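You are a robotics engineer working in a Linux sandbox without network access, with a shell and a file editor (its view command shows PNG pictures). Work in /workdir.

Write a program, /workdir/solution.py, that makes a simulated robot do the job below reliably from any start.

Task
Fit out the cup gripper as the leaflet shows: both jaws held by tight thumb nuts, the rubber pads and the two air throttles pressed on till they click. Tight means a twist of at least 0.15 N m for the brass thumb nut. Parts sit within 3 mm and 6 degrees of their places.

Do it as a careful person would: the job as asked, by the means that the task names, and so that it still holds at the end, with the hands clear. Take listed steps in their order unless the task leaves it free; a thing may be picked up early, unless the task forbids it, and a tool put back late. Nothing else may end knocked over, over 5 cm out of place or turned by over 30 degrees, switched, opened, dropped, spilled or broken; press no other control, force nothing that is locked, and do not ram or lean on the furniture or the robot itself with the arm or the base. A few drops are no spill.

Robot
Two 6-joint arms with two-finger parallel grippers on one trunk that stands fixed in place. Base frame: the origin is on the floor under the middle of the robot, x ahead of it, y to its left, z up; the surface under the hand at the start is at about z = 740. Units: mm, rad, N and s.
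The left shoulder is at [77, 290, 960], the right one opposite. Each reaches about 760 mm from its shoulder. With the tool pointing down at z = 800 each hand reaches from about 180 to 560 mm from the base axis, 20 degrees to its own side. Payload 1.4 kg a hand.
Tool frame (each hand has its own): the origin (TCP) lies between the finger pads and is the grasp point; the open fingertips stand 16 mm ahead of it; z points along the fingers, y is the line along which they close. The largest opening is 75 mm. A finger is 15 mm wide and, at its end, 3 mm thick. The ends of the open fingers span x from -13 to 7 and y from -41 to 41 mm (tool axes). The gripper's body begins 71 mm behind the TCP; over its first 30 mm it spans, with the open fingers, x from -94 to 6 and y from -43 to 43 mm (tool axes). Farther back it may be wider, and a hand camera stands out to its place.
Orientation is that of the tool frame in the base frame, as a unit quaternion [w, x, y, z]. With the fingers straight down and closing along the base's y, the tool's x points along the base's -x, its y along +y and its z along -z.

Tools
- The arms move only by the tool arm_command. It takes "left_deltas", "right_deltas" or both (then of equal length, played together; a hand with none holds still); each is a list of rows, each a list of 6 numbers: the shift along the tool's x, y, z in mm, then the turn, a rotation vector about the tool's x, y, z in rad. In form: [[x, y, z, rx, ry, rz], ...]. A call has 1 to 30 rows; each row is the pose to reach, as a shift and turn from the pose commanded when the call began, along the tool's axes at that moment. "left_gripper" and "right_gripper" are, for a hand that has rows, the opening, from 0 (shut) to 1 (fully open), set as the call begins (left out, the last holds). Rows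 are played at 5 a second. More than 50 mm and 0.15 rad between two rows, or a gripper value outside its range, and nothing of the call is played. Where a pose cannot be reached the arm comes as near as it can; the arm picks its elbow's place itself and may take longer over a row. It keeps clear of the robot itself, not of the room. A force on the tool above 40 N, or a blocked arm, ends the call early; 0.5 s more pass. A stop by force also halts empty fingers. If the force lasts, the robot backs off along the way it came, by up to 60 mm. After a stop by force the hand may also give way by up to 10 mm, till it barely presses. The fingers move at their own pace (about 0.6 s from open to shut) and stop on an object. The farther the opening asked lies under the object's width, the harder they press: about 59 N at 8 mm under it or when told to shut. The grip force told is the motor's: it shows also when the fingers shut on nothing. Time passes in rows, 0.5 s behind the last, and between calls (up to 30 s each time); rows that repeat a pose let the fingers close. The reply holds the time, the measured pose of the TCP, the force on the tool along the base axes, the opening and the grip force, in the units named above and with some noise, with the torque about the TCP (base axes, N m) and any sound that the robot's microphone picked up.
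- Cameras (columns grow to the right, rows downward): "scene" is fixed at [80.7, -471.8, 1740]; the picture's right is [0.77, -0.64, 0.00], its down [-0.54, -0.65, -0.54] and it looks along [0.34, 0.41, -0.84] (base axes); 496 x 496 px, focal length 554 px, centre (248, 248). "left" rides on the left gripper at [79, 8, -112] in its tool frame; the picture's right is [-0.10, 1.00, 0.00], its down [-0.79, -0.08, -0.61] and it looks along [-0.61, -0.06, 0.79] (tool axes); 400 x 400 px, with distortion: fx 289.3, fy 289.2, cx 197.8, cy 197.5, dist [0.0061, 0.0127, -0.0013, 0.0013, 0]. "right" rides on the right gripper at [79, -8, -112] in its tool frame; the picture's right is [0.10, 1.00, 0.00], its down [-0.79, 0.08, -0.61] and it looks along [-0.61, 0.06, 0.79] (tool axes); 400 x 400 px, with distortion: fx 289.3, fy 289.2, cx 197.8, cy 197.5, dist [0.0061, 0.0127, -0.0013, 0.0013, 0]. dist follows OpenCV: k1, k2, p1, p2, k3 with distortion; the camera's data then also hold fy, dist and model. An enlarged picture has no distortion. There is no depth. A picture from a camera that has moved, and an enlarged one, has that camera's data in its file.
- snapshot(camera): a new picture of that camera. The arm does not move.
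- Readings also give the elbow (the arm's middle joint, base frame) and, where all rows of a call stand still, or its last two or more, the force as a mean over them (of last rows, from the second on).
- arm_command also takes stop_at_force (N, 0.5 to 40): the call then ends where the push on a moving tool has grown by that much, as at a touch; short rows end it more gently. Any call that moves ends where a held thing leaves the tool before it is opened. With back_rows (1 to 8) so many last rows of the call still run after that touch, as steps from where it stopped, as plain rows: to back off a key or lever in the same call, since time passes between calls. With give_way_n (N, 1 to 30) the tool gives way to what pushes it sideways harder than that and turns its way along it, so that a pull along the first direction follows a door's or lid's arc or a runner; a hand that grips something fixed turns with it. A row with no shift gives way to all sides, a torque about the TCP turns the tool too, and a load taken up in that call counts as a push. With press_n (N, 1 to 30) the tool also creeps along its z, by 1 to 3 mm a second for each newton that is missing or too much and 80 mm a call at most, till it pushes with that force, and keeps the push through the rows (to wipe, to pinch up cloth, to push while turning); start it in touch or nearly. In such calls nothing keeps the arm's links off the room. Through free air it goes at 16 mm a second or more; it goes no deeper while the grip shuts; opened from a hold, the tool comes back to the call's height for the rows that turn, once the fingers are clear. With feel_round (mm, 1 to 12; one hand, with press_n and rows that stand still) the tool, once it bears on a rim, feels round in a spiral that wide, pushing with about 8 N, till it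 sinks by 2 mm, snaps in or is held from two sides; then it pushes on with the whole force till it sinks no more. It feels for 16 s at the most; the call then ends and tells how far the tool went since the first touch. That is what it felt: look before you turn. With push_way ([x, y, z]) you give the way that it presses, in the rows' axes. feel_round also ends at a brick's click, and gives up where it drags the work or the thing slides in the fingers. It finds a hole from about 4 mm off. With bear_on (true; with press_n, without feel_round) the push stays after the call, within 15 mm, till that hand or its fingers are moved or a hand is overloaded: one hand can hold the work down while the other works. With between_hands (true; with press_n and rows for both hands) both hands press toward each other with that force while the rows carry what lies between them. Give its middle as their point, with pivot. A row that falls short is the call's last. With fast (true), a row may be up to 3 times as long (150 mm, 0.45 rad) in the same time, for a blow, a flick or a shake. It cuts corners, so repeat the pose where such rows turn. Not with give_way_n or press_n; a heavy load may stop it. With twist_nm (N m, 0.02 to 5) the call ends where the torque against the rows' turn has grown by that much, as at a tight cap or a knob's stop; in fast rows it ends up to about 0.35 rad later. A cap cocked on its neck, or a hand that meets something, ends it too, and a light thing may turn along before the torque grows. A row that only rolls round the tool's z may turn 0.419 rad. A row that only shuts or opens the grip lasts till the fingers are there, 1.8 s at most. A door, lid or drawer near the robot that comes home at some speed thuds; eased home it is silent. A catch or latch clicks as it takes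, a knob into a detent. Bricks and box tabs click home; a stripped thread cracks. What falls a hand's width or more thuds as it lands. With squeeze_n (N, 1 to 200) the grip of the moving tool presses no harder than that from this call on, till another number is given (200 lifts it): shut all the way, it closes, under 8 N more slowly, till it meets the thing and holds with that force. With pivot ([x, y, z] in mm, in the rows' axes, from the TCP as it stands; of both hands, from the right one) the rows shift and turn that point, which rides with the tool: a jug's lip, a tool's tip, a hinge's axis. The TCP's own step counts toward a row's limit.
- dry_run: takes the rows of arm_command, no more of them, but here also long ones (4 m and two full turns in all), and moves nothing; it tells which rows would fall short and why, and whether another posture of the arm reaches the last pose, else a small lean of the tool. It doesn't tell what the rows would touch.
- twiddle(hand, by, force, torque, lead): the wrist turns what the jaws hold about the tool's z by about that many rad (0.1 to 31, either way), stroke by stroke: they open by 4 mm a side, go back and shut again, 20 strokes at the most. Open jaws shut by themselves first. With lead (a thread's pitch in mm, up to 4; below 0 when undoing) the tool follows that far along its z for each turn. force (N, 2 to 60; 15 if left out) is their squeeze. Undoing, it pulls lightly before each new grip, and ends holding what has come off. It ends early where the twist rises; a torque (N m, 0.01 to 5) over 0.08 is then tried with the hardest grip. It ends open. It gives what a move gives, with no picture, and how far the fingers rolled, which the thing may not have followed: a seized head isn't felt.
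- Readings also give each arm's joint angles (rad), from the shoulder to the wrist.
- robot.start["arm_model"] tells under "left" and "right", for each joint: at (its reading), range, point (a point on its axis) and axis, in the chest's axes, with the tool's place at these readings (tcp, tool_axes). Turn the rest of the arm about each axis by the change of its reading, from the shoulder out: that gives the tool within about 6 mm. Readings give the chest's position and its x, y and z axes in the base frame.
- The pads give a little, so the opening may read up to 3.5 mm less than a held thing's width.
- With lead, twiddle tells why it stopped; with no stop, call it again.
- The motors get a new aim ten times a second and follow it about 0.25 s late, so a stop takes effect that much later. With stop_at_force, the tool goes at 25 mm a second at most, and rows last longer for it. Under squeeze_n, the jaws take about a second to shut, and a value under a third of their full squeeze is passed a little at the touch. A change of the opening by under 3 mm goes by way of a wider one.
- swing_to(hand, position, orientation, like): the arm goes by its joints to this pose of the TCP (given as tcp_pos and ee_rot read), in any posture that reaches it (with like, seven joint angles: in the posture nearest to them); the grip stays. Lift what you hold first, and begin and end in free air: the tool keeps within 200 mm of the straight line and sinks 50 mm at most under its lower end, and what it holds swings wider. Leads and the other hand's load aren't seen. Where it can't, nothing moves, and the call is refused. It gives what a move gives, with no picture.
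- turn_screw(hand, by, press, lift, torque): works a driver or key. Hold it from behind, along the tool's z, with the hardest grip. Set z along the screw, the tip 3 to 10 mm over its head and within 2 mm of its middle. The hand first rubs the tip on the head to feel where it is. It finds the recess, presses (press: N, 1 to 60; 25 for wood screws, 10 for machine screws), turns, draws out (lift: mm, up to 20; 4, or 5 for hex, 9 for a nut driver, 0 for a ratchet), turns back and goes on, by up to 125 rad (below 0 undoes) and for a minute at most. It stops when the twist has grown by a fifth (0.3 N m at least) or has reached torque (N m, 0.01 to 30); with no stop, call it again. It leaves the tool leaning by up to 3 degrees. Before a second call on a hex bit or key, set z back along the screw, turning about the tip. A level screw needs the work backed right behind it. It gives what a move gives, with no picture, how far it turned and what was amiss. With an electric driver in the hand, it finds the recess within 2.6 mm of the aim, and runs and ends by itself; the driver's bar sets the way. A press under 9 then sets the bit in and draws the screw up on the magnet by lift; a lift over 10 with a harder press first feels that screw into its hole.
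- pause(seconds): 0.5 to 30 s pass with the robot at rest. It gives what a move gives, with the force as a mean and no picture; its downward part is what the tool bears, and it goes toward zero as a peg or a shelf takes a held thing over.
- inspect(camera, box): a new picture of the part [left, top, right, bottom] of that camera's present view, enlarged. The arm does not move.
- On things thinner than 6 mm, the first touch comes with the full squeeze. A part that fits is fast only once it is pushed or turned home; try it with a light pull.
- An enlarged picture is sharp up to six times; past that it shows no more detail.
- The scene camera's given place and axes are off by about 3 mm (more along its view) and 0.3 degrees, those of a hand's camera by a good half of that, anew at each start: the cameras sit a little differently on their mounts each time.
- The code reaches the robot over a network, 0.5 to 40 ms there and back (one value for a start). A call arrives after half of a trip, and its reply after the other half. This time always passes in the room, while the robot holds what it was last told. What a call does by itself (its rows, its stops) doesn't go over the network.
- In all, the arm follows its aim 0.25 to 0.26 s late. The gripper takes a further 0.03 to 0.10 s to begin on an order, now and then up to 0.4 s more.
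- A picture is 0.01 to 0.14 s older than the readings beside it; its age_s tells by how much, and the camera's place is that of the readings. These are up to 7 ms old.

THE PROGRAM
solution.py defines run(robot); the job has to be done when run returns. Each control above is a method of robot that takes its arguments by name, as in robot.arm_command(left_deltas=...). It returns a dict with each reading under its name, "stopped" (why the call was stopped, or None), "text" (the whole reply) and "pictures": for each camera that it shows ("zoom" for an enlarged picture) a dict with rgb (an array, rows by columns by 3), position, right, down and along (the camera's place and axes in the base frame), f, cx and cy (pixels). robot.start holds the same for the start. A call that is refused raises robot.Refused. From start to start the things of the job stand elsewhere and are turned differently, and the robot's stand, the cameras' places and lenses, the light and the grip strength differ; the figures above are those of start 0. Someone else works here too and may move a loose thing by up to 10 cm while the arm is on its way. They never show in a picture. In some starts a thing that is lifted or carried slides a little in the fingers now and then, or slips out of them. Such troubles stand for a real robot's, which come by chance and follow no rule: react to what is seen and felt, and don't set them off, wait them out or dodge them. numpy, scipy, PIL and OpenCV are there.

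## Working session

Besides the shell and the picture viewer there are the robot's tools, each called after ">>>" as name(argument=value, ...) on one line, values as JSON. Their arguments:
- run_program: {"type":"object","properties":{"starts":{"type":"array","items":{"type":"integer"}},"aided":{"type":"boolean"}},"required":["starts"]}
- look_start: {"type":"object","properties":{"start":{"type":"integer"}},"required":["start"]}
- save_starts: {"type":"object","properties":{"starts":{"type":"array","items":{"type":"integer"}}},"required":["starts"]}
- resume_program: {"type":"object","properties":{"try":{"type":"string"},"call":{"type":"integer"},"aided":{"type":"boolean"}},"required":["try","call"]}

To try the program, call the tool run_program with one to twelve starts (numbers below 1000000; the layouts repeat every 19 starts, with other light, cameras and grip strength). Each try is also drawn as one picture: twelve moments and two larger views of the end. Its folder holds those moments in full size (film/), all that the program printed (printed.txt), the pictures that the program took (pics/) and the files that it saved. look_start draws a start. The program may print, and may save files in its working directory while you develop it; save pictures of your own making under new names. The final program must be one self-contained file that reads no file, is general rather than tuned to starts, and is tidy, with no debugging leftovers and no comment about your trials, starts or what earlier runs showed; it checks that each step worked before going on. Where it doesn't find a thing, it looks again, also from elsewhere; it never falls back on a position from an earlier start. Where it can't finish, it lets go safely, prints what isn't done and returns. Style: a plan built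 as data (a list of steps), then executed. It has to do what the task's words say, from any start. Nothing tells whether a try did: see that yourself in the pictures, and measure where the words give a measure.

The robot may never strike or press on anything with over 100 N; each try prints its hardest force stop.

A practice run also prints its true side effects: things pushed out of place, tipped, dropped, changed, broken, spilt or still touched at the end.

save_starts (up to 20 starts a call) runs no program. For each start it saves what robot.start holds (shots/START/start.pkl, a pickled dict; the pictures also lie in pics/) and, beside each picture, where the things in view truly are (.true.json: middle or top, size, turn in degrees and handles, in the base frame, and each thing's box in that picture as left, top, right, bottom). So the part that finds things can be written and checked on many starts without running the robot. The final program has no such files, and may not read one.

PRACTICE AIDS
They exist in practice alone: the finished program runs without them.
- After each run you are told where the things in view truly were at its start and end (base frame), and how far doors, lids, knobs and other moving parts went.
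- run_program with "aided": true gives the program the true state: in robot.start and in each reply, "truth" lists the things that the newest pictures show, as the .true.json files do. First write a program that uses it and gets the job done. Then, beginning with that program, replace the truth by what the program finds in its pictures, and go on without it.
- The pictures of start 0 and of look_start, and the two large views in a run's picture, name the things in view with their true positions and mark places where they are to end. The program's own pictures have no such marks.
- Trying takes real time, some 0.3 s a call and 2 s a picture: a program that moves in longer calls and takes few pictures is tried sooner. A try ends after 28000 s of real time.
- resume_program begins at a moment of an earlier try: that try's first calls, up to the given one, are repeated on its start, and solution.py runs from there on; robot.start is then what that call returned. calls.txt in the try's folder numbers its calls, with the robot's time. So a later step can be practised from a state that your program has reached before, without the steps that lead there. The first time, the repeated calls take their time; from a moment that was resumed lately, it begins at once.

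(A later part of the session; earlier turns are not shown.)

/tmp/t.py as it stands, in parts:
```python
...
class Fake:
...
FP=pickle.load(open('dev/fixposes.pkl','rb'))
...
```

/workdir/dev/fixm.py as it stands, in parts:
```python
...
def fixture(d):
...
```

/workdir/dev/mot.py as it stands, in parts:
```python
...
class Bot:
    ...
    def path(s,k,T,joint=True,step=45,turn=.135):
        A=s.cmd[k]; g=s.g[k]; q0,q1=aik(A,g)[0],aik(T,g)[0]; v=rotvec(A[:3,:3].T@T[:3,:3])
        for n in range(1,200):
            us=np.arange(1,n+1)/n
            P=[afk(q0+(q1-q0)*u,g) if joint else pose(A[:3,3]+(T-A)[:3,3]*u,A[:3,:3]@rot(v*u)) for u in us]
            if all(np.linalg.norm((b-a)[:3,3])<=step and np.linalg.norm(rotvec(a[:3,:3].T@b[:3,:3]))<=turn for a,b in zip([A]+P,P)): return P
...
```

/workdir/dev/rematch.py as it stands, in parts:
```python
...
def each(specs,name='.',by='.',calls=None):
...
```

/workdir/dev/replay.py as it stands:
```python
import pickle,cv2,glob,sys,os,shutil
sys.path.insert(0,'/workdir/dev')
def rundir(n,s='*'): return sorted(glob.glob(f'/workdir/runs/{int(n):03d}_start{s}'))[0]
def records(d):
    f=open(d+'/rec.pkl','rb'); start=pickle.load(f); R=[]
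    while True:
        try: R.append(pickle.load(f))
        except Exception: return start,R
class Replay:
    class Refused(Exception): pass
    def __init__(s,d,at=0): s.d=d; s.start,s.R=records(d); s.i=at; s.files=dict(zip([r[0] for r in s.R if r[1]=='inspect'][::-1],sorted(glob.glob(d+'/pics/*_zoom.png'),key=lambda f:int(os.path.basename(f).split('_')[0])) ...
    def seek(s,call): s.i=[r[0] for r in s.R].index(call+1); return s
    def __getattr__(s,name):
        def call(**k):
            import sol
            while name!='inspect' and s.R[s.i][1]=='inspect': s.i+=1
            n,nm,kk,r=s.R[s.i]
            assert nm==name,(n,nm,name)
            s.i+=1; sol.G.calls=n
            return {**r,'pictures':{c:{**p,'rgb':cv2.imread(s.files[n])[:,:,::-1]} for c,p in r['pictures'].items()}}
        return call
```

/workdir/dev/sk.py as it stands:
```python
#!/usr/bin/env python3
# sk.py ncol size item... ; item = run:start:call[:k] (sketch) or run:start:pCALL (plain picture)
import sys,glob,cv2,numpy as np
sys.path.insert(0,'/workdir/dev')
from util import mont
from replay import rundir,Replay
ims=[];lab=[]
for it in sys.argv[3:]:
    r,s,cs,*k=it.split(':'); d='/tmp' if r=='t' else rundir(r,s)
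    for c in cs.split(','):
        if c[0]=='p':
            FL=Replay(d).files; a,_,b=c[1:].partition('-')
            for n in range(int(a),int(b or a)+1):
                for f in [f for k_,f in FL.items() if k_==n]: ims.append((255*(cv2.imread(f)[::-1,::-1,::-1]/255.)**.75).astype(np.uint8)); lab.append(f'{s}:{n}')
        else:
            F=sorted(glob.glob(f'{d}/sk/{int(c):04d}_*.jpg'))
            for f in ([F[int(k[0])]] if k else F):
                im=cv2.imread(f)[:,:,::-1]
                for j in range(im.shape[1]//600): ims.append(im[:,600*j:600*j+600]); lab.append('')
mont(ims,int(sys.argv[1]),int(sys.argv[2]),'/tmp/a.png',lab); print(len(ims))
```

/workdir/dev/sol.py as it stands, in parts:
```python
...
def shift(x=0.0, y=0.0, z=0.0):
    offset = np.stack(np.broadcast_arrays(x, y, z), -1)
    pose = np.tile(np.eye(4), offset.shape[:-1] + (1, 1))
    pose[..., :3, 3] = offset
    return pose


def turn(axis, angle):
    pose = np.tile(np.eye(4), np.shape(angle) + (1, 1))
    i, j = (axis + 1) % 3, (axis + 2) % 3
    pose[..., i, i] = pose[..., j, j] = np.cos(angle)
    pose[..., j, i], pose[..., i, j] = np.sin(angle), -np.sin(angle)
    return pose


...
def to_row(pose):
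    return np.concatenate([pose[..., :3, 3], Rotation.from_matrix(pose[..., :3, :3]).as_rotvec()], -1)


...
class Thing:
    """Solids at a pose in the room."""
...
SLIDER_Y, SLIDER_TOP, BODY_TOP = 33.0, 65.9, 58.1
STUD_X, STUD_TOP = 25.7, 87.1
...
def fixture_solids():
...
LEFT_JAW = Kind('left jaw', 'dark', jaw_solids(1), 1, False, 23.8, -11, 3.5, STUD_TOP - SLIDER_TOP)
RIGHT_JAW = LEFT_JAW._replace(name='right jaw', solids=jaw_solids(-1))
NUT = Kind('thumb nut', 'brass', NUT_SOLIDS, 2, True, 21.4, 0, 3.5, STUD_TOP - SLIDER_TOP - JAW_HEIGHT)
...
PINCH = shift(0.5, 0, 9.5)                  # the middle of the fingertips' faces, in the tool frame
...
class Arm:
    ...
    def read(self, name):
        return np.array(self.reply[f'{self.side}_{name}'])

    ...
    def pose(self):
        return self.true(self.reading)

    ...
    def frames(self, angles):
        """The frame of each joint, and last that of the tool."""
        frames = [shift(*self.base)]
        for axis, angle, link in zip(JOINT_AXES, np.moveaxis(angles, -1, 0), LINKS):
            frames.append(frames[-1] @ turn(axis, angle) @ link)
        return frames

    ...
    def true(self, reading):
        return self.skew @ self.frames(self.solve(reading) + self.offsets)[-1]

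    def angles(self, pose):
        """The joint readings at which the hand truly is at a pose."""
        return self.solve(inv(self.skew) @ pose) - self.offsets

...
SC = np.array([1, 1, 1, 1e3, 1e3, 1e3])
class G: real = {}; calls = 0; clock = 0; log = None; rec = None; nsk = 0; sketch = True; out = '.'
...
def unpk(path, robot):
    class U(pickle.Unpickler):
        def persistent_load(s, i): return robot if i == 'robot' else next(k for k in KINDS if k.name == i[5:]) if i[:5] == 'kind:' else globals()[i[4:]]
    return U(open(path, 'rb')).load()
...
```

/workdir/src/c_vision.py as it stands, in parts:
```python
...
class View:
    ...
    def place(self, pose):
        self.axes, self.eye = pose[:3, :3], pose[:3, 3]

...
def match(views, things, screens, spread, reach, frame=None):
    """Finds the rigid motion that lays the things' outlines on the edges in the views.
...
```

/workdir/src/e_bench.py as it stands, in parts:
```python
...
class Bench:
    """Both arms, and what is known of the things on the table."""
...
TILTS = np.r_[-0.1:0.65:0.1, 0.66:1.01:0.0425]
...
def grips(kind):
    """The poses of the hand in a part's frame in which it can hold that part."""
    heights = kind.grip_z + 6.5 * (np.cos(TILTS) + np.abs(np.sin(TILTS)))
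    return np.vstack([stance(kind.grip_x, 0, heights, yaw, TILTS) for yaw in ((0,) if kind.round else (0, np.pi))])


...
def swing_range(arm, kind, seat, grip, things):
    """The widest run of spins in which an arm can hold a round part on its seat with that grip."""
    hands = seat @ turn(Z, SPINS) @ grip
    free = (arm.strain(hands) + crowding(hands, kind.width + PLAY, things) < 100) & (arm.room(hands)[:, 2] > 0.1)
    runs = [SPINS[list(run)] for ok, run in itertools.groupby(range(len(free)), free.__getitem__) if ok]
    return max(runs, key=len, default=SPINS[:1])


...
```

```bash
cd /workdir; cat runs/018*/notes.txt | grep -v bearings | cut -c1-170
```

```text
[178 186s] found thumb nut [ 450.58 -279.08  747.02] -0.005
[180 186s] leg thumb nut [16.94 10.11] right tilt 0.703 from [ 450.33 -279.12  740.02] 0.17 to [586.96  -7.31 819.7 ] 1.231 True
[182 191s] pick 0 miss [ -2.21   0.59 -24.99] part [ 450.2  -278.17  740.      0.      0.02    0.19]
[184 194s] pick 1 miss [ 1.79 -0.02 -0.11] part [ 450.7  -278.09  739.55    0.      0.01    0.19]
[186 197s] pick 2 miss [1.16 0.7  0.27] part [ 450.8  -277.31  739.44    0.      0.01    0.19]
[187 198s] gripped 20.4 58.6
[189 200s] held 0.765 0.817 [ 1.36 -0.04 -0.33  3.86 -4.6   0.1 ]
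[192 204s] held 0.68 0.719 [-0.48  0.08  0.12 -1.94  6.25  0.06]
[192 204s] sight [-3.18 -2.64 21.    6.04  8.88 -0.83] F [-0.4 -0.4 -0.6]
[195 208s] held 0.719 0.748 [ -0.07  -0.05   0.11  -0.77 -21.21  -0.03]
[195 208s] sight [ -0.05   2.63   7.83   4.79 -12.26   4.59] F [-1.2 -0.1 -0.7]
[198 212s] held 0.723 0.71 [ 0.   -0.    0.    0.    0.09 -0.  ]
[198 212s] sight [-1.79  1.1   9.1   5.91  4.8  -1.62] F [-0.4 -1.2 -0.2]
[199 215s] lower 5.0 3.0 [-0.77 -0.29  5.42 -1.97  3.46 -4.43] F [3.5 1.5 3.3] {}
[201 215s] held 0.755 0.742 [ 0.01  0.    0.01  0.01  0.23 -0.  ]
[201 215s] sight [-0.32 -0.47  5.88 -4.22 -2.48 -7.35] F [3.5 1.5 3.3]
[201 215s] span 1.396
[202 217s] swing 1.396 [ 0.01 -0.05  0.04] [-5.8 -4.  -1.9] 20.3 59.0 {} [ 0.66  0.19  6.6   6.93 -1.58  9.8 ]
[205 219s] GAP 0.948 [-0.02 -0.08  5.94  0.24  0.15 -0.  ] jaw 0.804 107 [  0.41  -0.47 -14.1   -9.65   0.38  -4.24]
[206 221s] swing 0 [-0.03 -0.03 -0.03] [-9.9 -2.3 -0.2] 30.1 0.1 {} [-0.12  1.03  1.08  1.38 -0.74 -0.03]
[207 223s] swing 1.396 [ 0.02 -0.02  0.09] [-2.  -1.4 -0.5] 20.7 9.0 {} [-0.13  0.68  2.14  4.84 -2.16  4.25]
[208 225s] swing 0 [-0.03  0.   -0.03] [-1.8 -0.4 -0.5] 30.7 0.1 {} [ 0.8   0.88  1.5  -5.33 -3.72 -1.28]
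[209 228s] swing 1.396 [-0.06  0.1  -0.08] [7.  5.6 0.6] 20.9 12.5 {} [ 2.42 -0.83  2.95  4.55 -4.75 -0.3 ]
[210 231s] swing 0 [0.   0.07 0.01] [5.5 2.3 0.5] 30.5 0.0 {} [ 0.64  2.05  2.28 -4.67 -0.45  3.69]
[211 233s] swing 1.396 [-0.02  0.04  0.1 ] [-0.4  0.2  1.7] 21.1 13.9 {} [-0.72  1.18  2.14  3.48 -2.29  7.99]
[212 235s] swing 0 [-0.01 -0.03 -0.02] [-7.4 -2.8 -0.1] 30.0 0.0 {} [ 0.06  1.5   0.58 -6.21  0.64  3.13]
[213 237s] swing 1.396 [ 0.01 -0.04  0.06] [-6.1 -4.5 -0.8] 21.1 16.8 {} [ 0.64  0.61  2.05  3.62 -4.16  8.04]
[214 239s] swing 0 [-0.04  0.03 -0.02] [9.2 4.2 0.2] 30.1 0.0 {} [ 1.61  0.78  1.5  -3.8  -4.81 -0.72]
[216 239s] GAP 0.804 [-0.14  0.04  5.66 -0.37  0.87 -0.  ] jaw 0.552 125 [  0.38   0.07 -14.01  -9.86   0.13  28.24]
[217 242s] swing 1.396 [ 0.   -0.04  0.07] [-5.5 -4.   0.5] 20.7 10.6 {} [ 0.59  0.48  0.12  3.11 -1.74  3.13]
[218 244s] swing 0 [-0.01  0.05  0.01] [ 3.5  1.6 -0.5] 30.0 0.0 {} [ 1.08  1.6   1.88 -3.26 -1.79  1.8 ]
[219 246s] swing 1.396 [-0.01 -0.01  0.05] [5.5 4.2 1.1] 20.7 9.9 {} [ 0.53  0.63  3.23  4.45 -3.52  5.74]
[220 249s] swing 0 [-0.01 -0.05 -0.01] [-9.  -1.4  0. ] 30.6 0.1 {} [ 0.27  1.36  0.47 -1.78  0.31  1.13]
[221 250s] swing 1.396 [-0.03 -0.02  0.03] [-4.5 -3.9  0.6] 20.6 13.1 {} [-0.12  0.24  1.34  6.32 -3.37  6.42]
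[222 253s] swing 0 [ 0.   -0.02 -0.03] [-9.4 -4.   0.1] 30.7 0.0 {} [ 1.    2.04  0.77 -2.17 -0.27  2.19]
[223 255s] swing 1.396 [ 0.07 -0.05  0.06] [-4.9 -4.4 -0.8] 21.4 13.4 {} [-0.44  0.12  1.6   2.07  2.63  5.06]
[224 258s] swing 0 [ 0.01 -0.01 -0.02] [-6.2 -1.3 -0.4] 30.2 0.1 {} [ 0.18  1.41  0.31 -6.02 -3.58 -2.17]
[225 260s] swing 1.396 [-0.09  0.02  0.07] [0.3 0.2 0.3] 20.9 16.9 {} [ 0.15  0.08  1.85  5.1  -5.36 10.22]
[226 262s] swing 0 [-0.01 -0.01  0.  ] [-5.1 -1.7 -0.1] 30.2 0.0 {} [-0.19  1.45  0.99 -3.84 -0.52 -1.37]
[228 262s] GAP 0.935 [-0.04  0.04  4.18  0.49  0.14 -0.  ] jaw 0.496 125 [  0.29  -0.11 -14.1  -10.39   1.17  25.13]
[229 264s] swing 1.396 [-0.08  0.05  0.08] [ 0.1 -0.5  1. ] 21.3 10.8 {} [-0.21  0.84  2.41  7.58 -3.3  10.61]
[230 266s] swing 0 [-0.04 -0.01 -0.04] [-0.7  0.3 -0.4] 29.8 0.0 {} [ 0.82  0.39  1.75 -4.94 -2.48 -0.97]
[231 268s] swing 1.396 [ 0.02 -0.03  0.04] [-4.6 -4.4  0.1] 20.5 9.6 {} [ 0.61  1.01  1.72  6.79 -5.9   1.65]
[232 271s] swing 0 [ 0.    0.   -0.02] [-3.6 -1.7 -0.9] 30.4 0.0 {} [-0.24  1.09  1.14 -4.43  0.31 -3.74]
[233 273s] swing 1.396 [ 0.04 -0.03  0.09] [-6.4 -4.9  0.1] 20.8 13.3 {} [-0.13  0.86  1.84  4.88 -7.96  7.31]
[234 276s] swing 0 [0.   0.03 0.01] [-5.1 -0.9  0. ] 30.9 0.1 {} [ 0.39  1.71  1.36 -0.8  -3.14  0.55]
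[235 278s] swing 1.396 [ 0.08 -0.09  0.08] [-6.1 -5.4 -1.5] 21.2 13.7 {} [ 0.25  0.24  1.8   5.75 -1.53  3.58]
[236 281s] swing 0 [-0.03 -0.06 -0.04] [-5.4 -1.7 -0.3] 30.2 0.0 {} [-0.34  0.93  0.26 -4.94 -2.48 -0.97]
[237 283s] swing 1.396 [ 0.06 -0.08  0.08] [-9.1 -5.3  0.6] 21.1 16.6 {} [-1.1   1.62  1.    3.7  -1.72  9.19]
[238 286s] swing 0 [-0.01 -0.07 -0.03] [-9.1 -3.4 -0.8] 30.2 0.1 {} [-0.26  2.32  0.76 -0.8  -3.14  0.55]
[240 286s] GAP 0.902 [-0.23  0.08  3.1  -0.21 -1.32 -0.  ] jaw 0.588 119 [  0.37   0.2  -13.99 -10.58   1.04  32.05]
[241 288s] swing 1.396 [-0.05 -0.03  0.06] [-4.6 -3.7 -0.2] 20.8 10.6 {} [-0.64  0.42  1.54 10.2  -1.1   6.29]
[242 291s] swing 0 [0.   0.03 0.02] [7.9 2.6 0. ] 30.8 0.1 {} [ 2.39  2.33  1.88 -0.44 -0.95  4.89]
[243 293s] swing 1.396 [-0.04  0.1  -0.04] [6.5 5.6 0.5] 20.5 11.4 {} [ 1.37 -0.09  0.64  9.02 -1.18  3.73]
[244 296s] swing 0 [ 0.    0.03 -0.02] [-1.8  0.2 -0.4] 30.7 0.2 {} [ 0.19  1.68  1.84  0.46 -7.63 -3.  ]
[245 298s] swing 1.396 [ 0.03 -0.03  0.07] [-6.8 -4.6  0.6] 20.8 12.8 {} [-0.18  1.18  2.04  4.59 -1.53  4.22]
[246 301s] swing 0 [ 0.   -0.01  0.01] [-5.7 -0.9  1. ] 30.6 0.0 {} [ 0.57  1.2   1.09 -6.26  0.32 -4.92]
[247 303s] swing 1.396 [ 0.06 -0.07  0.03] [-5.5 -4.8 -0.1] 21.4 14.0 {} [ 0.04  0.55  1.44  5.77 -1.45  6.78]
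[248 306s] swing 0 [-0.04 -0.05 -0.05] [-7.5 -2.5 -0.9] 30.1 0.0 {} [ 1.09  1.05  1.01 -1.5  -4.79  1.  ]
[249 308s] swing 1.396 [0.   0.03 0.11] [-8.4 -5.6  0.6] 21.3 16.6 {} [ 0.11  1.51  1.25  8.47 -3.12  5.65]
[250 311s] swing 0 [-0.04  0.04 -0.01] [1.4 1.7 0.6] 30.0 0.0 {} [ 0.34  1.83  0.01 -1.12 -3.35 -4.79]
[252 311s] GAP 0.804 [-0.18  0.05  1.93 -0.82 -0.5  -0.  ] jaw 0.636 110 [  0.28   0.12 -14.03 -10.64   0.83  32.42]
[253 313s] swing 1.396 [-0.08  0.03  0.06] [-2.9 -1.5 -0.5] 20.8 10.6 {} [-1.18  1.68 -0.66 10.62 -0.74  6.42]
[254 315s] swing 0 [-0.01 -0.05 -0.06] [-8.8 -3.5 -0.9] 30.8 0.1 {} [ 1.15  2.24  0.51  2.23 -4.24  1.63]
[255 317s] swing 1.396 [-0.05  0.02  0.02] [5.6 4.4 0.6] 20.6 10.4 {} [ 0.58  0.18  2.28  7.91 -5.4   3.11]
[256 320s] swing 0 [-0.01 -0.06 -0.01] [-9.4 -3.4 -0.4] 30.6 0.2 {} [ 0.42  1.25  0.92 -8.55 -2.    0.66]
[257 322s] swing 1.396 [0.02 0.01 0.05] [-2.6 -2.4  0.5] 20.6 13.5 {} [ 0.26  0.94  2.15  5.5  -1.15  8.78]
[258 324s] swing 0 [ 0.   -0.06 -0.06] [-10.9  -3.3   0.3] 30.7 0.1 {} [-0.3   1.23  0.3  -1.4  -0.79 -2.66]
[259 326s] swing 1.396 [ 0.1  -0.04  0.08] [-8.4 -6.2 -0.2] 21.5 13.9 {} [ 0.4  -0.57  1.48  7.22 -5.46  4.98]
[260 329s] swing 0 [ 0.   -0.04  0.01] [-6.3 -1.3  0.2] 29.9 0.1 {} [-0.29  0.92  0.82 -6.63 -2.52  0.15]
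[261 331s] swing 1.396 [ 0.04 -0.1   0.08] [-8.5 -6.2  0. ] 21.2 17.0 {} [-1.47  1.56  1.04  6.19 -1.09  6.91]
[262 334s] swing 0 [ 0.   -0.05  0.  ] [-6.1 -2.   0.3] 30.2 0.0 {} [-0.57  1.46  1.73 -5.51 -3.32 -2.94]
[264 334s] GAP 0.792 [ 0.    0.03  1.01 -1.17  0.86 -0.  ] jaw 0.574 101 [  0.24  -0.27 -14.09  -9.97   0.23  14.48]
[265 336s] swing 1.396 [ 0.04 -0.04  0.08] [-8.4 -5.1 -0.8] 20.8 10.9 {} [-1.2   1.62  2.27  7.35 -6.68 12.4 ]
[266 339s] swing 0 [-0.01 -0.02 -0.04] [-4.3 -1.5 -0.4] 30.2 0.0 {} [ 0.07  1.23  0.81 -4.13 -0.14 -4.38]
[268 339s] GAP 0.747 [ 0.01  0.03  0.65  0.46 -0.48 -0.  ] jaw 0.559 102 [  0.28  -0.17 -14.12 -10.     0.55  21.07]
[268 339s] CHECKPOINT near
[269 341s] swing 1.396 [-0.01 -0.04  0.04] [-5.9 -4.7 -0.1] 20.8 9.2 {} [-0.32  1.21  0.89  8.46  0.29  6.21]
[270 344s] swing 0 [ 0.05 -0.02 -0.04] [-10.3  -4.3  -0.9] 30.7 0.0 {} [ 1.09  3.45  0.65 -0.01 -1.46  0.39]
[272 344s] GAP 0.766 [ 0.05  0.01  0.42 -1.07  0.24 -0.  ] jaw 0.592 98 [  0.3   -0.21 -14.13 -10.06   0.56  20.14]
[272 344s] CHECKPOINT near
[273 346s] swing 1.396 [0.   0.   0.16] [1.2 1.  0.2] 20.6 12.0 {} [ 1.73 -0.04  2.75  6.18 -7.59  8.8 ]
[274 348s] swing 0 [-0.06 -0.01  0.  ] [-4.2 -0.7 -0.2] 30.4 0.0 {} [-0.2   1.23  1.05 -6.03 -1.7  -3.64]
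[276 348s] GAP 0.714 [-0.16  0.01  0.4  -0.53  0.77  0.  ] jaw 0.594 101 [  0.28  -0.21 -14.13 -10.05   0.59  24.29]
[276 348s] CHECKPOINT near
[277 350s] swing 1.396 [ 0.03 -0.08  0.12] [-8.3 -6.5 -0.1] 20.7 11.7 {} [-2.22 -0.92  1.02 -3.14  6.47 15.45]
[278 353s] swing 0 [-0.04 -0.03 -0.03] [-6.6 -1.8  0.3] 30.5 0.1 {} [-0.08  1.6   0.93 -0.42 -6.13  0.73]
[280 353s] GAP 0.812 [-0.17  0.06  0.3  -0.68  1.37 -0.  ] jaw 0.535 99 [  0.27  -0.13 -14.12 -10.08   0.71  27.13]
[280 353s] CHECKPOINT near
[281 355s] swing 1.396 [-0.05 -0.02  0.1 ] [-5.3 -4.   0.3] 20.5 11.8 {} [-2.33  0.33  1.8   1.94  2.04 13.32]
[282 358s] swing 0 [-0.02 -0.05  0.03] [-10.   -3.9  -0.2] 30.7 0.1 {} [ 0.12  0.56  0.86 -3.81 -1.12 -3.18]
[284 358s] GAP 0.773 [-0.13  0.04  0.28 -0.67  1.68 -0.  ] jaw 0.535 99 [  0.27  -0.2  -14.12 -10.04   0.57  27.31]
[284 358s] CHECKPOINT near
[285 361s] swing 1.396 [-0.06  0.09  0.11] [ 2.5  1.2 -0.5] 20.4 12.0 {} [-3.    0.9   0.56  4.19  8.31 11.95]
[286 363s] swing 0 [ 0.02 -0.03 -0.01] [-8.5 -2.1  0.4] 30.5 0.1 {} [-0.11  1.62  1.26 -3.49 -0.6   4.67]
[288 363s] GAP 0.773 [-0.08 -0.01  0.31 -0.65  1.19 -0.  ] jaw 0.582 98 [  0.28  -0.18 -14.13 -10.02   0.58  25.13]
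[288 363s] CHECKPOINT near
[289 366s] swing 1.396 [ 0.11 -0.05  0.1 ] [-7.7 -5.3  0.7] 20.8 11.7 {} [ 0.03 -0.14  1.98  8.82 -1.93  6.21]
[290 368s] swing 0 [-0.06  0.01 -0.03] [-0.4 -0.2  0.7] 30.4 0.2 {} [ 0.16  0.68  1.01 -2.03 -1.57 -2.42]
[292 368s] GAP 0.74 [-0.11  0.    0.3  -0.57  1.04  0.  ] jaw 0.556 99 [  0.25  -0.05 -14.11 -10.18   0.76  29.06]
[292 368s] CHECKPOINT near
[293 371s] swing 1.396 [ 0.   -0.02  0.05] [-6.8 -4.7 -0.4] 20.7 12.4 {} [-2.23  0.99  1.22  7.32  3.46 11.46]
[294 374s] swing 0 [-0.03 -0.04 -0.08] [-8.1 -3.1 -0.4] 30.5 0.0 {} [-0.21  1.86  1.3   0.07 -4.61 -2.36]
[296 374s] GAP 0.805 [-0.1  -0.01  0.32 -0.45  1.02  0.  ] jaw 0.562 96 [  0.25  -0.1  -14.11 -10.16   0.83  29.87]
[296 374s] CHECKPOINT near
[297 376s] swing 1.396 [ 0.04 -0.04  0.07] [-2.4 -2.4 -0.3] 20.4 12.9 {} [-0.44  0.33  2.06  9.51 -6.63  6.74]
[298 379s] swing 0 [-0.02 -0.01 -0.03] [-1.9  0.  -0.7] 30.6 0.2 {} [ 0.62  1.21  1.76 -2.99 -0.03 -3.13]
[300 379s] GAP 0.675 [-0.08 -0.01  0.31 -0.43  0.95  0.  ] jaw 0.535 99 [  0.28  -0.22 -14.14  -9.98   0.63  28.92]
[300 379s] CHECKPOINT near
[301 382s] swing 1.396 [-0.02 -0.01  0.08] [-1.6 -1.1  0.3] 20.8 14.3 {} [-2.27  0.87 -2.54  6.98  6.67 14.68]
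[302 383s] swing 0 [-0.03  0.04 -0.01] [2.7 1.6 0.6] 29.8 0.1 {} [ 0.4   0.84  2.56 -3.9  -2.77  0.29]
[304 383s] GAP 0.831 [-0.04 -0.03  0.34 -0.44  1.56  0.  ] jaw 0.525 99 [  0.28  -0.19 -14.1  -10.11   0.59  28.63]
[304 383s] CHECKPOINT near
[305 386s] swing 1.396 [0.02 0.03 0.05] [-0.5 -0.7  0.4] 20.7 13.4 {} [-0.31  0.46  2.31  9.54 -4.99  7.22]
[306 387s] swing 0 [ 0.01 -0.03 -0.03] [-4.7 -3.1  0.2] 30.7 0.0 {} [-0.96  1.39  0.73  1.28 -2.52 -0.46]
[308 387s] GAP 0.766 [-0.09 -0.01  0.33 -0.13  1.52  0.  ] jaw 0.535 99 [  0.28  -0.25 -14.14  -9.92   0.4   25.75]
[308 387s] CHECKPOINT near
[309 390s] swing 1.396 [0.   0.02 0.01] [-5.  -4.1 -0.1] 20.9 12.5 {} [-0.67  0.75  1.85  8.01 -0.04 11.98]
[310 392s] swing 0 [-0.03 -0.01 -0.06] [-8.3 -2.8 -0.7] 30.8 0.0 {} [-0.61  1.22  0.7  -4.44 -0.66  3.58]
[312 392s] GAP 0.831 [-0.1  -0.01  0.31 -0.34  1.53  0.  ] jaw 0.551 98 [  0.23  -0.08 -14.11 -10.15   0.82  30.98]
[312 392s] CHECKPOINT near
[313 395s] swing 1.396 [ 0.05 -0.05  0.03] [-8.8 -5.3  0.1] 20.9 11.7 {} [-2.21  1.03  1.5   8.63  2.73  9.42]
[314 398s] swing 0 [ 0.    0.01 -0.02] [-1.   0.4  0.5] 30.9 0.2 {} [ 0.18  0.96  1.27 -3.27 -2.92 -3.33]
[316 398s] GAP 0.74 [-0.06 -0.02  0.3  -0.35  1.69  0.  ] jaw 0.566 99 [  0.28  -0.18 -14.13 -10.04   0.58  27.25]
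[316 398s] CHECKPOINT near
[317 401s] swing 1.396 [0.07 0.   0.04] [-3.4 -3.9  0.2] 20.8 12.3 {} [ 1.9   1.12  1.4  10.97 -9.67  7.45]
[318 403s] swing 0 [-0.06  0.02 -0.06] [ 4.9  1.6 -0.8] 30.5 0.0 {} [-0.63  0.88  1.73 -0.02 -6.79 -2.18]
[320 403s] GAP 0.812 [-0.07 -0.01  0.25 -0.36  1.56  0.  ] jaw 0.515 99 [  0.26  -0.15 -14.15 -10.01   0.73  30.48]
[321 406s] swing 1.396 [ 0.07 -0.02  0.  ] [-7.9 -4.5 -0.6] 21.0 11.6 {} [-0.73  0.53  0.79  5.83  1.2   8.69]
[322 408s] swing 0 [-0.06  0.05 -0.07] [ 7.8  4.1 -0.5] 30.7 0.0 {} [-0.28  0.34  0.66 -2.45 -3.81 -1.54]
[324 408s] GAP 0.779 [-0.12 -0.    1.05 -1.08  1.69  0.  ] jaw 0.524 103 [  0.22  -0.23 -14.14 -10.03   0.55  16.99]
[325 411s] swing 1.396 [-0.02 -0.02  0.07] [-6.4 -5.1 -0.2] 20.7 12.5 {} [  1.02   2.2    0.39  11.61 -10.19   9.87]
[325 411s] CHECKPOINT seated
[326 411s] Traceback (most recent call last):
  File "solution.py", line 1180, in run
    try: (globals().get('experiment') or _run)(Tap(robot))
         ~~~~~~~~~~~~~~~~~~~~~~~~~~~~~~~~~~~~~^^^^^^^^^^^^
  File "solution.py", line 1223, in experiment
    swing(a, a + .2, -1, leg.grip, arm.opening, n=3); arm.look(nut.points, 3)
    ~~~~~^^^^^^^^^^^^^^^^^^^^^^^^^^^^^^^^^^^^^^^^^^^
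  File "solution.py", line 1205, in swing
    arm.play([arm.pressing(leg.end @ turn(Z, -(a0 + (a1 - a0) * u)) @ shift(z=z) @ g, -F * UP * (u < 1)) for u in ease(n)], **{'fast': True, **k})
    ~~~~~~~~^^^^^^^^^^^^^^^^^^^^^^^^^^^^^^^^^^^^^^^^^^^^^^^^^^^^^^^^^^^^^^^^^^^^^^^^^^^^^^^^^^^^^^^^^^^^^^^^^^^^^^^^^^^^^^^^^^^^^^^^^^^^^^^^^^^^^^
  File "solution.py", line 677, in play
    self.reply = self.robot.arm_command(**options, **{
                 ~~~~~~~~~~~~~~~~~~~~~~^^^^^^^^^^^^^^^
        f'{self.side}_deltas': to_row(inv(self.aim) @ chunk).tolist(),
        ^^^^^^^^^^^^^^^^^^^^^^^^^^^^^^^^^^^^^^^^^^^^^^^^^^^^^^^^^^^^^^
        f'{self.side}_gripper': self.opening / FULL_OPENING})
        ^^^^^^^^^^^^^^^^^^^^^^^^^^^^^^^^^^^^^^^^^^^^^^^^^^^^^
  File "solution.py", line 1149, in call
    t = time.time(); r = getattr(s.r, name)(**k); G.real[name] = G.real.get(name, 0) + time.time() - t; G.calls += 1; G.clock = r.get('clock', G.clock)
                         ~~~~~~~~~~~~~~~~~~^^^^^
           ~~~~~~~~~~~~^^
Refused: row 1 steps farther than a row can; nothing moved

[326 411s] cpu 17.209 {'arm_command': 635, 'inspect': 55}
```

```bash
cd /workdir && sed -n 200,222p runs/018*/calls.txt; cat > /tmp/t7.py <<'EOF'
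import sys; sys.path.insert(0,'/workdir/dev')
from sol import *
import replay
d=replay.rundir(18,0); R=replay.Replay(d); c=unpk(d+'/ck/268.pkl',R); leg=c['leg']; arm=leg.arm; span=c['span']
ease = lambda u: (1 - np.cos(np.clip(u,0,1) * np.pi)) / 2
print(arm.angles(leg.end@turn(Z,-span*np.linspace(0,1,6))@leg.grip))
for T in (1.2,1.8):
  for tau in ([.15]*6,[.0625]*3+[.15]*3):
    t=np.arange(0,T+.6,.01); Q=arm.angles(leg.end@turn(Z,-span*(1-ease(t/T)))@leg.grip); q=Q[0].copy(); P=[]
    for a in Q:
        q+=(a-q)*.01/np.array(tau); P.append((inv(c['seat'])@arm.true(arm.frames(q)[-1])@PINCH)[:3,3])
    print(T,tau[0],(np.array(P)-P[0])[::20].T)
for r in R.R:
    if r[0] in (208,): print(r[3]['text'])
EOF
python3 /tmp/t7.py;  python3 dev/sk.py 3 450 018:0:205,216,320:0
```

```text
200 214.7 s inspect
201 214.7 s inspect
202 217.3 s arm_command
203 219.1 s arm_command
204 219.1 s inspect
205 219.1 s inspect
206 221.4 s arm_command
207 223.3 s arm_command
208 225.4 s arm_command
209 227.8 s arm_command
210 230.6 s arm_command
211 232.6 s arm_command
212 234.8 s arm_command
213 236.9 s arm_command
214 239.3 s arm_command
215 239.3 s inspect
216 239.3 s inspect
217 241.6 s arm_command
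218 243.9 s arm_command
219 246.2 s arm_command
220 248.6 s arm_command
221 250.5 s arm_command
222 253.0 s arm_command
[[ 0.4   1.11  0.76  0.74  0.5  -0.67]
 [ 0.43  0.99  1.02  0.5   0.33 -0.39]
 [ 0.47  0.93  1.13  0.38  0.13 -0.13]
 [ 0.51  0.93  1.14  0.37 -0.08  0.11]
 [ 0.55  0.97  1.06  0.46 -0.28  0.37]
 [ 0.59  1.07  0.84  0.67 -0.46  0.64]]
1.2 0.15 [[ 0.    0.03  0.12 -0.11 -0.34 -0.    0.32  0.13  0.03]
 [ 0.    0.04  0.21  0.11 -0.2  -0.25 -0.08 -0.02 -0.  ]
 [ 0.   -0.03 -0.37 -0.99 -1.4  -1.31 -0.69 -0.21 -0.06]]
1.2 0.0625 [[  0.    -3.21  -6.92  -2.47   8.04  15.85  12.58   3.91   1.01]
 [  0.    -4.04 -11.49 -14.15 -10.68  -4.4   -0.48  -0.05  -0.01]
 [  0.    -1.69  -4.65  -4.4   -0.35   3.42   3.17   0.94   0.24]]
1.8 0.15 [[ 0.    0.01  0.06  0.07 -0.03 -0.15 -0.15  0.02  0.22  0.2   0.07  0.02]
 [ 0.    0.01  0.08  0.13  0.08 -0.04 -0.12 -0.12 -0.04  0.01  0.    0.  ]
 [ 0.   -0.01 -0.08 -0.28 -0.51 -0.67 -0.72 -0.65 -0.44 -0.2  -0.06 -0.01]]
1.8 0.0625 [[  0.    -1.55  -4.43  -5.09  -2.49   2.47   7.8   11.4   11.54   7.18   2.16   0.55]
 [  0.    -1.87  -6.02  -9.17 -10.16  -8.97  -6.2   -2.93  -0.4    0.42   0.16   0.04]
 [  0.    -0.79  -2.51  -3.61  -3.24  -1.41   0.99   2.79   3.21   2.04   0.6    0.15]]
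clock: 225.4
left_tcp_pos: [297.2, 437.1, 960.3]
left_ee_rot: [0.063, -0.297, 0.953, 0.013]
left_force: [-0.4, -0.4, -0.1]
left_torque: [0.0, 0.0, -0.03]
left_width: 41.8
left_grasp_force: 0.1
left_joint angles: [-0.538, 0.058, 0.0, 1.829, 1.126, 1.567, 0.068]
left_elbow: [90.2, 320.3, 1223.3]
right_tcp_pos: [586.2, -16.6, 844.0]
right_ee_rot: [0.285, -0.531, 0.773, 0.199]
right_force: [-1.8, -0.4, -0.5]
right_torque: [-0.03, 0.0, -0.03]
right_width: 30.7
right_grasp_force: 0.1
right_joint angles: [0.403, 1.093, 0.0, 0.794, 0.719, 1.08, -0.665]
right_elbow: [296.5, -202.8, 1084.2]
right joints allow a turn about the tool's z of: [2.793, -1.396]
chest position: [-0.2, 0.2, 959.9]
chest axes: [[1.0, 0.0, 0.0], [0.0, 1.0, 0.0], [0.0, 0.0, 1.0]]
6
```

View /tmp/a.png

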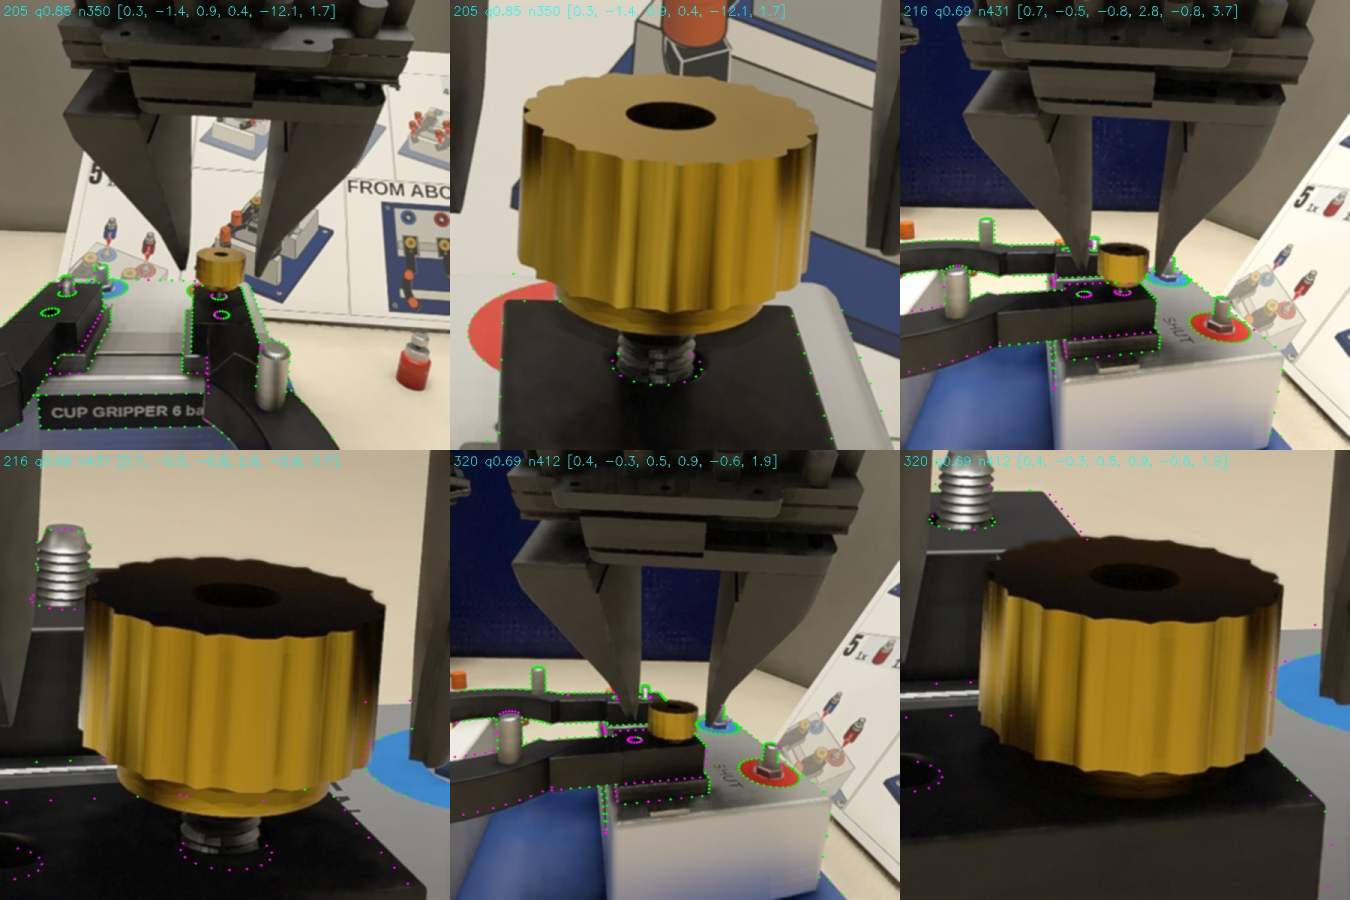

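```bash
cd /workdir && cat /tmp/t.py; cat > /tmp/t8.py <<'EOF'
import sys; sys.path.insert(0,'/workdir/dev')
from rematch import *
G.sketch=False
d=replay.rundir(18,0); c=unpk(d+'/ck/268.pkl',replay.Replay(d)); bench=c['bench']; seat=bench.fixture.pose@shift(STUD_X,-SLIDER_Y,SLIDER_TOP)
for dd,m,V,T,S in each('18:0','fixture','gap',[205,216,228,240,264,280,320,324]):
    f=match(V,T[:1],S+T[1:],m['spread'],m['reach'],m['frame'])
    for v in V:
        P=np.eye(4); P[:3,:3]=v.axes; P[:3,3]=v.eye; v.place(inv(f.motion)@P)
    S[0].pose=inv(f.motion)@S[0].pose
    jaw=Thing(RIGHT_JAW.solids,seat); j=match(V,[jaw],S+T[:2],(.5,.5,.3,.002,.002,.05),6,seat); jaw.pose=j.motion@seat
    nut=S[1]; n=match(V[1:],[nut],S[:1],(.4,.4,3,.003,.003,.003),4)
    print(G.calls,round(f.quality,2),f.count,'jaw',round(j.quality,2),to_row(inv(seat)@jaw.pose)*SC,'nut',round(n.quality,2),(inv(seat)@n.motion@nut.pose)[:3,3]-(0,0,13.8))
EOF
python3 /tmp/t8.py
```

```text
import sys; sys.path.insert(0,'dev')
import pickle,time
from sol import *
import util
G.log=sys.stdout; G.out='/tmp'
class Fake:
    def __init__(s,i): s.start=pickle.load(open(f'shots/{i}/start.pkl','rb'))
FP=pickle.load(open('dev/fixposes.pkl','rb'))
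names={'left gripper jaw':LEFT_JAW,'right gripper jaw':RIGHT_JAW,'brass thumb nut':NUT,'rubber grip pad':PAD,'blue air throttle':BLUE_THROTTLE,'red air throttle':RED_THROTTLE}
import sol
sol.note=lambda *a:None
for i in map(int,sys.argv[1:]):
    b=Bench(Fake(i)); b.fixture=Thing(fixture_solids(),shift(*FP[i][:2,3],740)); t0=time.time()
    for t in util.truth(i):
        k=names[t['name']]; p=Thing(k.solids,None,k); p.pose=shift(*t['centre'][:2],740)@turn(Z,0 if k.round else np.radians(t['yaw']+90))@shift(*-p.middle[:2]); b.loose.append(p)
    S=[(LEFT_JAW,(STUD_X,33,SLIDER_TOP)),(RIGHT_JAW,(STUD_X,-33,SLIDER_TOP))]+[(NUT,(STUD_X,y,79.7)) for y in (33,-33)]+[(PAD,(STUD_X+x,s*(33+y),79.7)) for s in (-1,1) for x,y in PINS]+[(BLUE_THROTTLE,(PORT_X,33,PORT_SEAT)),(RED_THROTTLE,(PORT_X,-33,PORT_SEAT))]
    out=[]
    for n,(k,pl) in enumerate(S):
        c=[p for p in b.loose if p.kind is k]
        if not c: continue
        p=min(c,key=lambda p:norm(p.centre-b.fixture.centre)); o=k.name.split()[0][:3]+':'
        for _ in range(4):
            try: leg=plan_leg(b,p,b.fixture.pose@shift(*pl))
            except Setback as e: o+='FAIL'; break
            o+='%s%.0f(t%.2f)'%(leg.arm.side[0].upper(),leg.cost,np.arccos(-leg.grip[2,2])); p.pose=leg.end
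            if leg.final: break
        b.loose.remove(p); p.pose=b.fixture.pose@shift(*pl); b.fitted[n]=p; out.append(o)
    print(i,' '.join(out),'%.0fs'%(time.time()-t0))
205 0.88 173 jaw 0.78 [ 0.19 -0.44 -0.15 -0.61  0.49 -4.61] nut 0.93 [ 0.07 -0.17  5.96]
216 0.75 193 jaw 0.72 [ 0.3   1.04  0.2  -0.21 -0.03 66.46] nut 0.82 [-0.05 -0.15  5.56]
228 0.79 183 jaw 0.65 [-0.11  1.01 -0.17  0.16  0.7  59.77] nut 0.93 [-0.02  0.08  3.93]
240 0.79 182 jaw 0.66 [ 0.33  1.03 -0.2   0.35  0.29 60.14] nut 0.91 [0.04 0.13 2.72]
264 0.8 178 jaw 0.64 [-0.14  1.19 -0.29  0.21 -0.13 62.95] nut 0.77 [0.15 0.33 0.42]
280 0.8 178 jaw 0.7 [-0.12  1.07 -0.16  0.23  0.09 63.51] nut 0.8 [-0.14  0.25  0.09]
320 0.78 181 jaw 0.67 [-0.15  1.13 -0.18  0.26  0.16 67.59] nut 0.81 [-0.17 -0.42  0.23]
324 0.8 189 jaw 0.67 [-0.03  0.78  0.24  0.06 -0.67 65.1 ] nut 0.79 [-0.29 -0.34  0.96]
```

```bash
cd /workdir && cat > /tmp/t9.py <<'EOF'
exec(open('/tmp/t.py').read().split('for i in map')[0])
print(TILTS[6:])
for i in (0,1,3,5,8,9,10):
    b=Bench(Fake(i)); F=b.fixture=Thing(fixture_solids(),shift(*FP[i][:2,3],740))
    b.fitted={0:Thing(LEFT_JAW.solids,F.pose@shift(STUD_X,33,SLIDER_TOP)),1:Thing(RIGHT_JAW.solids,F.pose@shift(STUD_X,-33,SLIDER_TOP))}
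    for y in (33,-33):
        for arm in b.arms:
            print(i,F.pose[:2,3].round(),y,arm.side[0],' '.join('%5.2f..%5.2f'%(s[0],s[-1]) if len(s)>1 else ' '*12 for s in [swing_range(arm,NUT,F.pose@shift(STUD_X,y,79.7),g,b.built) for g in grips(NUT)[7:15]]))
EOF
python3 /tmp/t9.py
```

```text
[0.5  0.6  0.66 0.7  0.74 0.79 0.83 0.87 0.91 0.96 1.  ]
0 [561.  12.] 33 l -1.05.. 0.17 -1.22.. 0.35 -1.22.. 0.35 -1.40.. 0.35 -1.40.. 0.52 -1.40.. 0.52 -1.40.. 0.52 -1.40.. 0.52
0 [561.  12.] 33 r                            0.35.. 0.87  0.17.. 1.05 -0.00.. 1.22 -0.00.. 1.22 -0.17.. 1.22 -0.17.. 1.40
0 [561.  12.] -33 l              -0.87..-0.17 -1.05..-0.00 -1.22..-0.00 -1.22.. 0.17 -1.22.. 0.17 -1.40.. 0.17 -1.40.. 0.35
0 [561.  12.] -33 r -0.00.. 1.05 -0.17.. 1.22 -0.17.. 1.22 -0.35.. 1.22 -0.35.. 1.40 -0.35.. 1.40 -0.35.. 1.40 -0.52.. 1.40
1 [558.  66.] 33 l -1.22.. 0.52 -1.40.. 0.70 -1.40.. 0.70 -1.40.. 0.70 -1.40.. 0.70 -1.40.. 0.70 -1.40.. 0.70 -1.40.. 0.70
1 [558.  66.] 33 r                                                      0.52.. 0.70  0.35.. 0.87  0.17.. 1.05  0.17.. 1.22
1 [558.  66.] -33 l -1.05.. 0.17 -1.22.. 0.35 -1.22.. 0.35 -1.40.. 0.35 -1.40.. 0.35 -1.40.. 0.52 -1.40.. 0.52 -1.40.. 0.52
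1 [558.  66.] -33 r               0.35.. 0.87  0.17.. 1.05 -0.00.. 1.05 -0.00.. 1.22 -0.17.. 1.22 -0.17.. 1.40 -0.17.. 1.40
3 [614.  25.] 33 l              -0.52..-0.35 -0.70..-0.00 -0.87..-0.00 -1.05.. 0.17 -1.05.. 0.17 -1.05.. 0.35 -1.22.. 0.35
3 [614.  25.] 33 r                                                                                             0.35.. 0.70
3 [614.  25.] -33 l                                                     -0.70..-0.35 -0.87..-0.17 -0.87..-0.00 -1.05..-0.00
3 [614.  25.] -33 r                                         0.35.. 0.52  0.17.. 0.70 -0.00.. 0.87 -0.00.. 1.05 -0.17.. 1.05
5 [559.  15.] 33 l -1.22.. 0.17 -1.22.. 0.35 -1.22.. 0.35 -1.40.. 0.52 -1.40.. 0.52 -1.40.. 0.52 -1.40.. 0.52 -1.40.. 0.52
5 [559.  15.] 33 r                            0.35.. 0.87  0.17.. 1.05 -0.00.. 1.22 -0.00.. 1.22 -0.17.. 1.22 -0.17.. 1.40
5 [559.  15.] -33 l              -1.05..-0.17 -1.05..-0.00 -1.22.. 0.17 -1.22.. 0.17 -1.22.. 0.17 -1.40.. 0.17 -1.40.. 0.35
5 [559.  15.] -33 r -0.00.. 1.05 -0.17.. 1.22 -0.17.. 1.22 -0.35.. 1.22 -0.35.. 1.40 -0.35.. 1.40 -0.35.. 1.40 -0.52.. 1.40
8 [561.  21.] 33 l -1.22.. 0.35 -1.22.. 0.35 -1.22.. 0.35 -1.40.. 0.52 -1.40.. 0.52 -1.40.. 0.52 -1.40.. 0.52 -1.40.. 0.52
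8 [561.  21.] 33 r                            0.35.. 0.87  0.17.. 1.05  0.17.. 1.05 -0.00.. 1.22 -0.00.. 1.22 -0.17.. 1.22
8 [561.  21.] -33 l -0.70..-0.35 -1.05..-0.00 -1.05..-0.00 -1.22.. 0.17 -1.22.. 0.17 -1.22.. 0.17 -1.40.. 0.35 -1.40.. 0.35
8 [561.  21.] -33 r -0.00.. 0.87 -0.17.. 1.05 -0.17.. 1.22 -0.17.. 1.22 -0.35.. 1.40 -0.35.. 1.40 -0.35.. 1.40 -0.35.. 1.40
9 [554. -25.] 33 l -1.05..-0.00 -1.22.. 0.17 -1.22.. 0.17 -1.22.. 0.35 -1.40.. 0.35 -1.40.. 0.35 -1.40.. 0.35 -1.40.. 0.35
9 [554. -25.] 33 r  0.17.. 0.87 -0.00.. 1.05 -0.17.. 1.22 -0.17.. 1.22 -0.17.. 1.40 -0.35.. 1.40 -0.35.. 1.40 -0.35.. 1.40
9 [554. -25.] -33 l                           -0.87..-0.35 -1.05..-0.17 -1.22..-0.00 -1.22..-0.00 -1.22..-0.00 -1.40.. 0.17
9 [554. -25.] -33 r -0.35.. 1.22 -0.52.. 1.40 -0.52.. 1.40 -0.52.. 1.40 -0.52.. 1.40 -0.52.. 1.40 -0.52.. 1.40 -0.70.. 1.57
10 [563.  18.] 33 l -1.05.. 0.17 -1.22.. 0.35 -1.22.. 0.35 -1.40.. 0.52 -1.40.. 0.52 -1.40.. 0.52 -1.40.. 0.52 -1.40.. 0.52
10 [563.  18.] 33 r                            0.35.. 0.87  0.17.. 1.05 -0.00.. 1.05 -0.00.. 1.22 -0.00.. 1.22 -0.17.. 1.22
10 [563.  18.] -33 l              -0.87..-0.17 -1.05..-0.00 -1.22..-0.00 -1.22.. 0.17 -1.22.. 0.17 -1.40.. 0.17 -1.40.. 0.35
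10 [563.  18.] -33 r -0.00.. 0.87 -0.17.. 1.05 -0.17.. 1.22 -0.17.. 1.22 -0.35.. 1.22 -0.35.. 1.40 -0.35.. 1.40 -0.35.. 1.40
```

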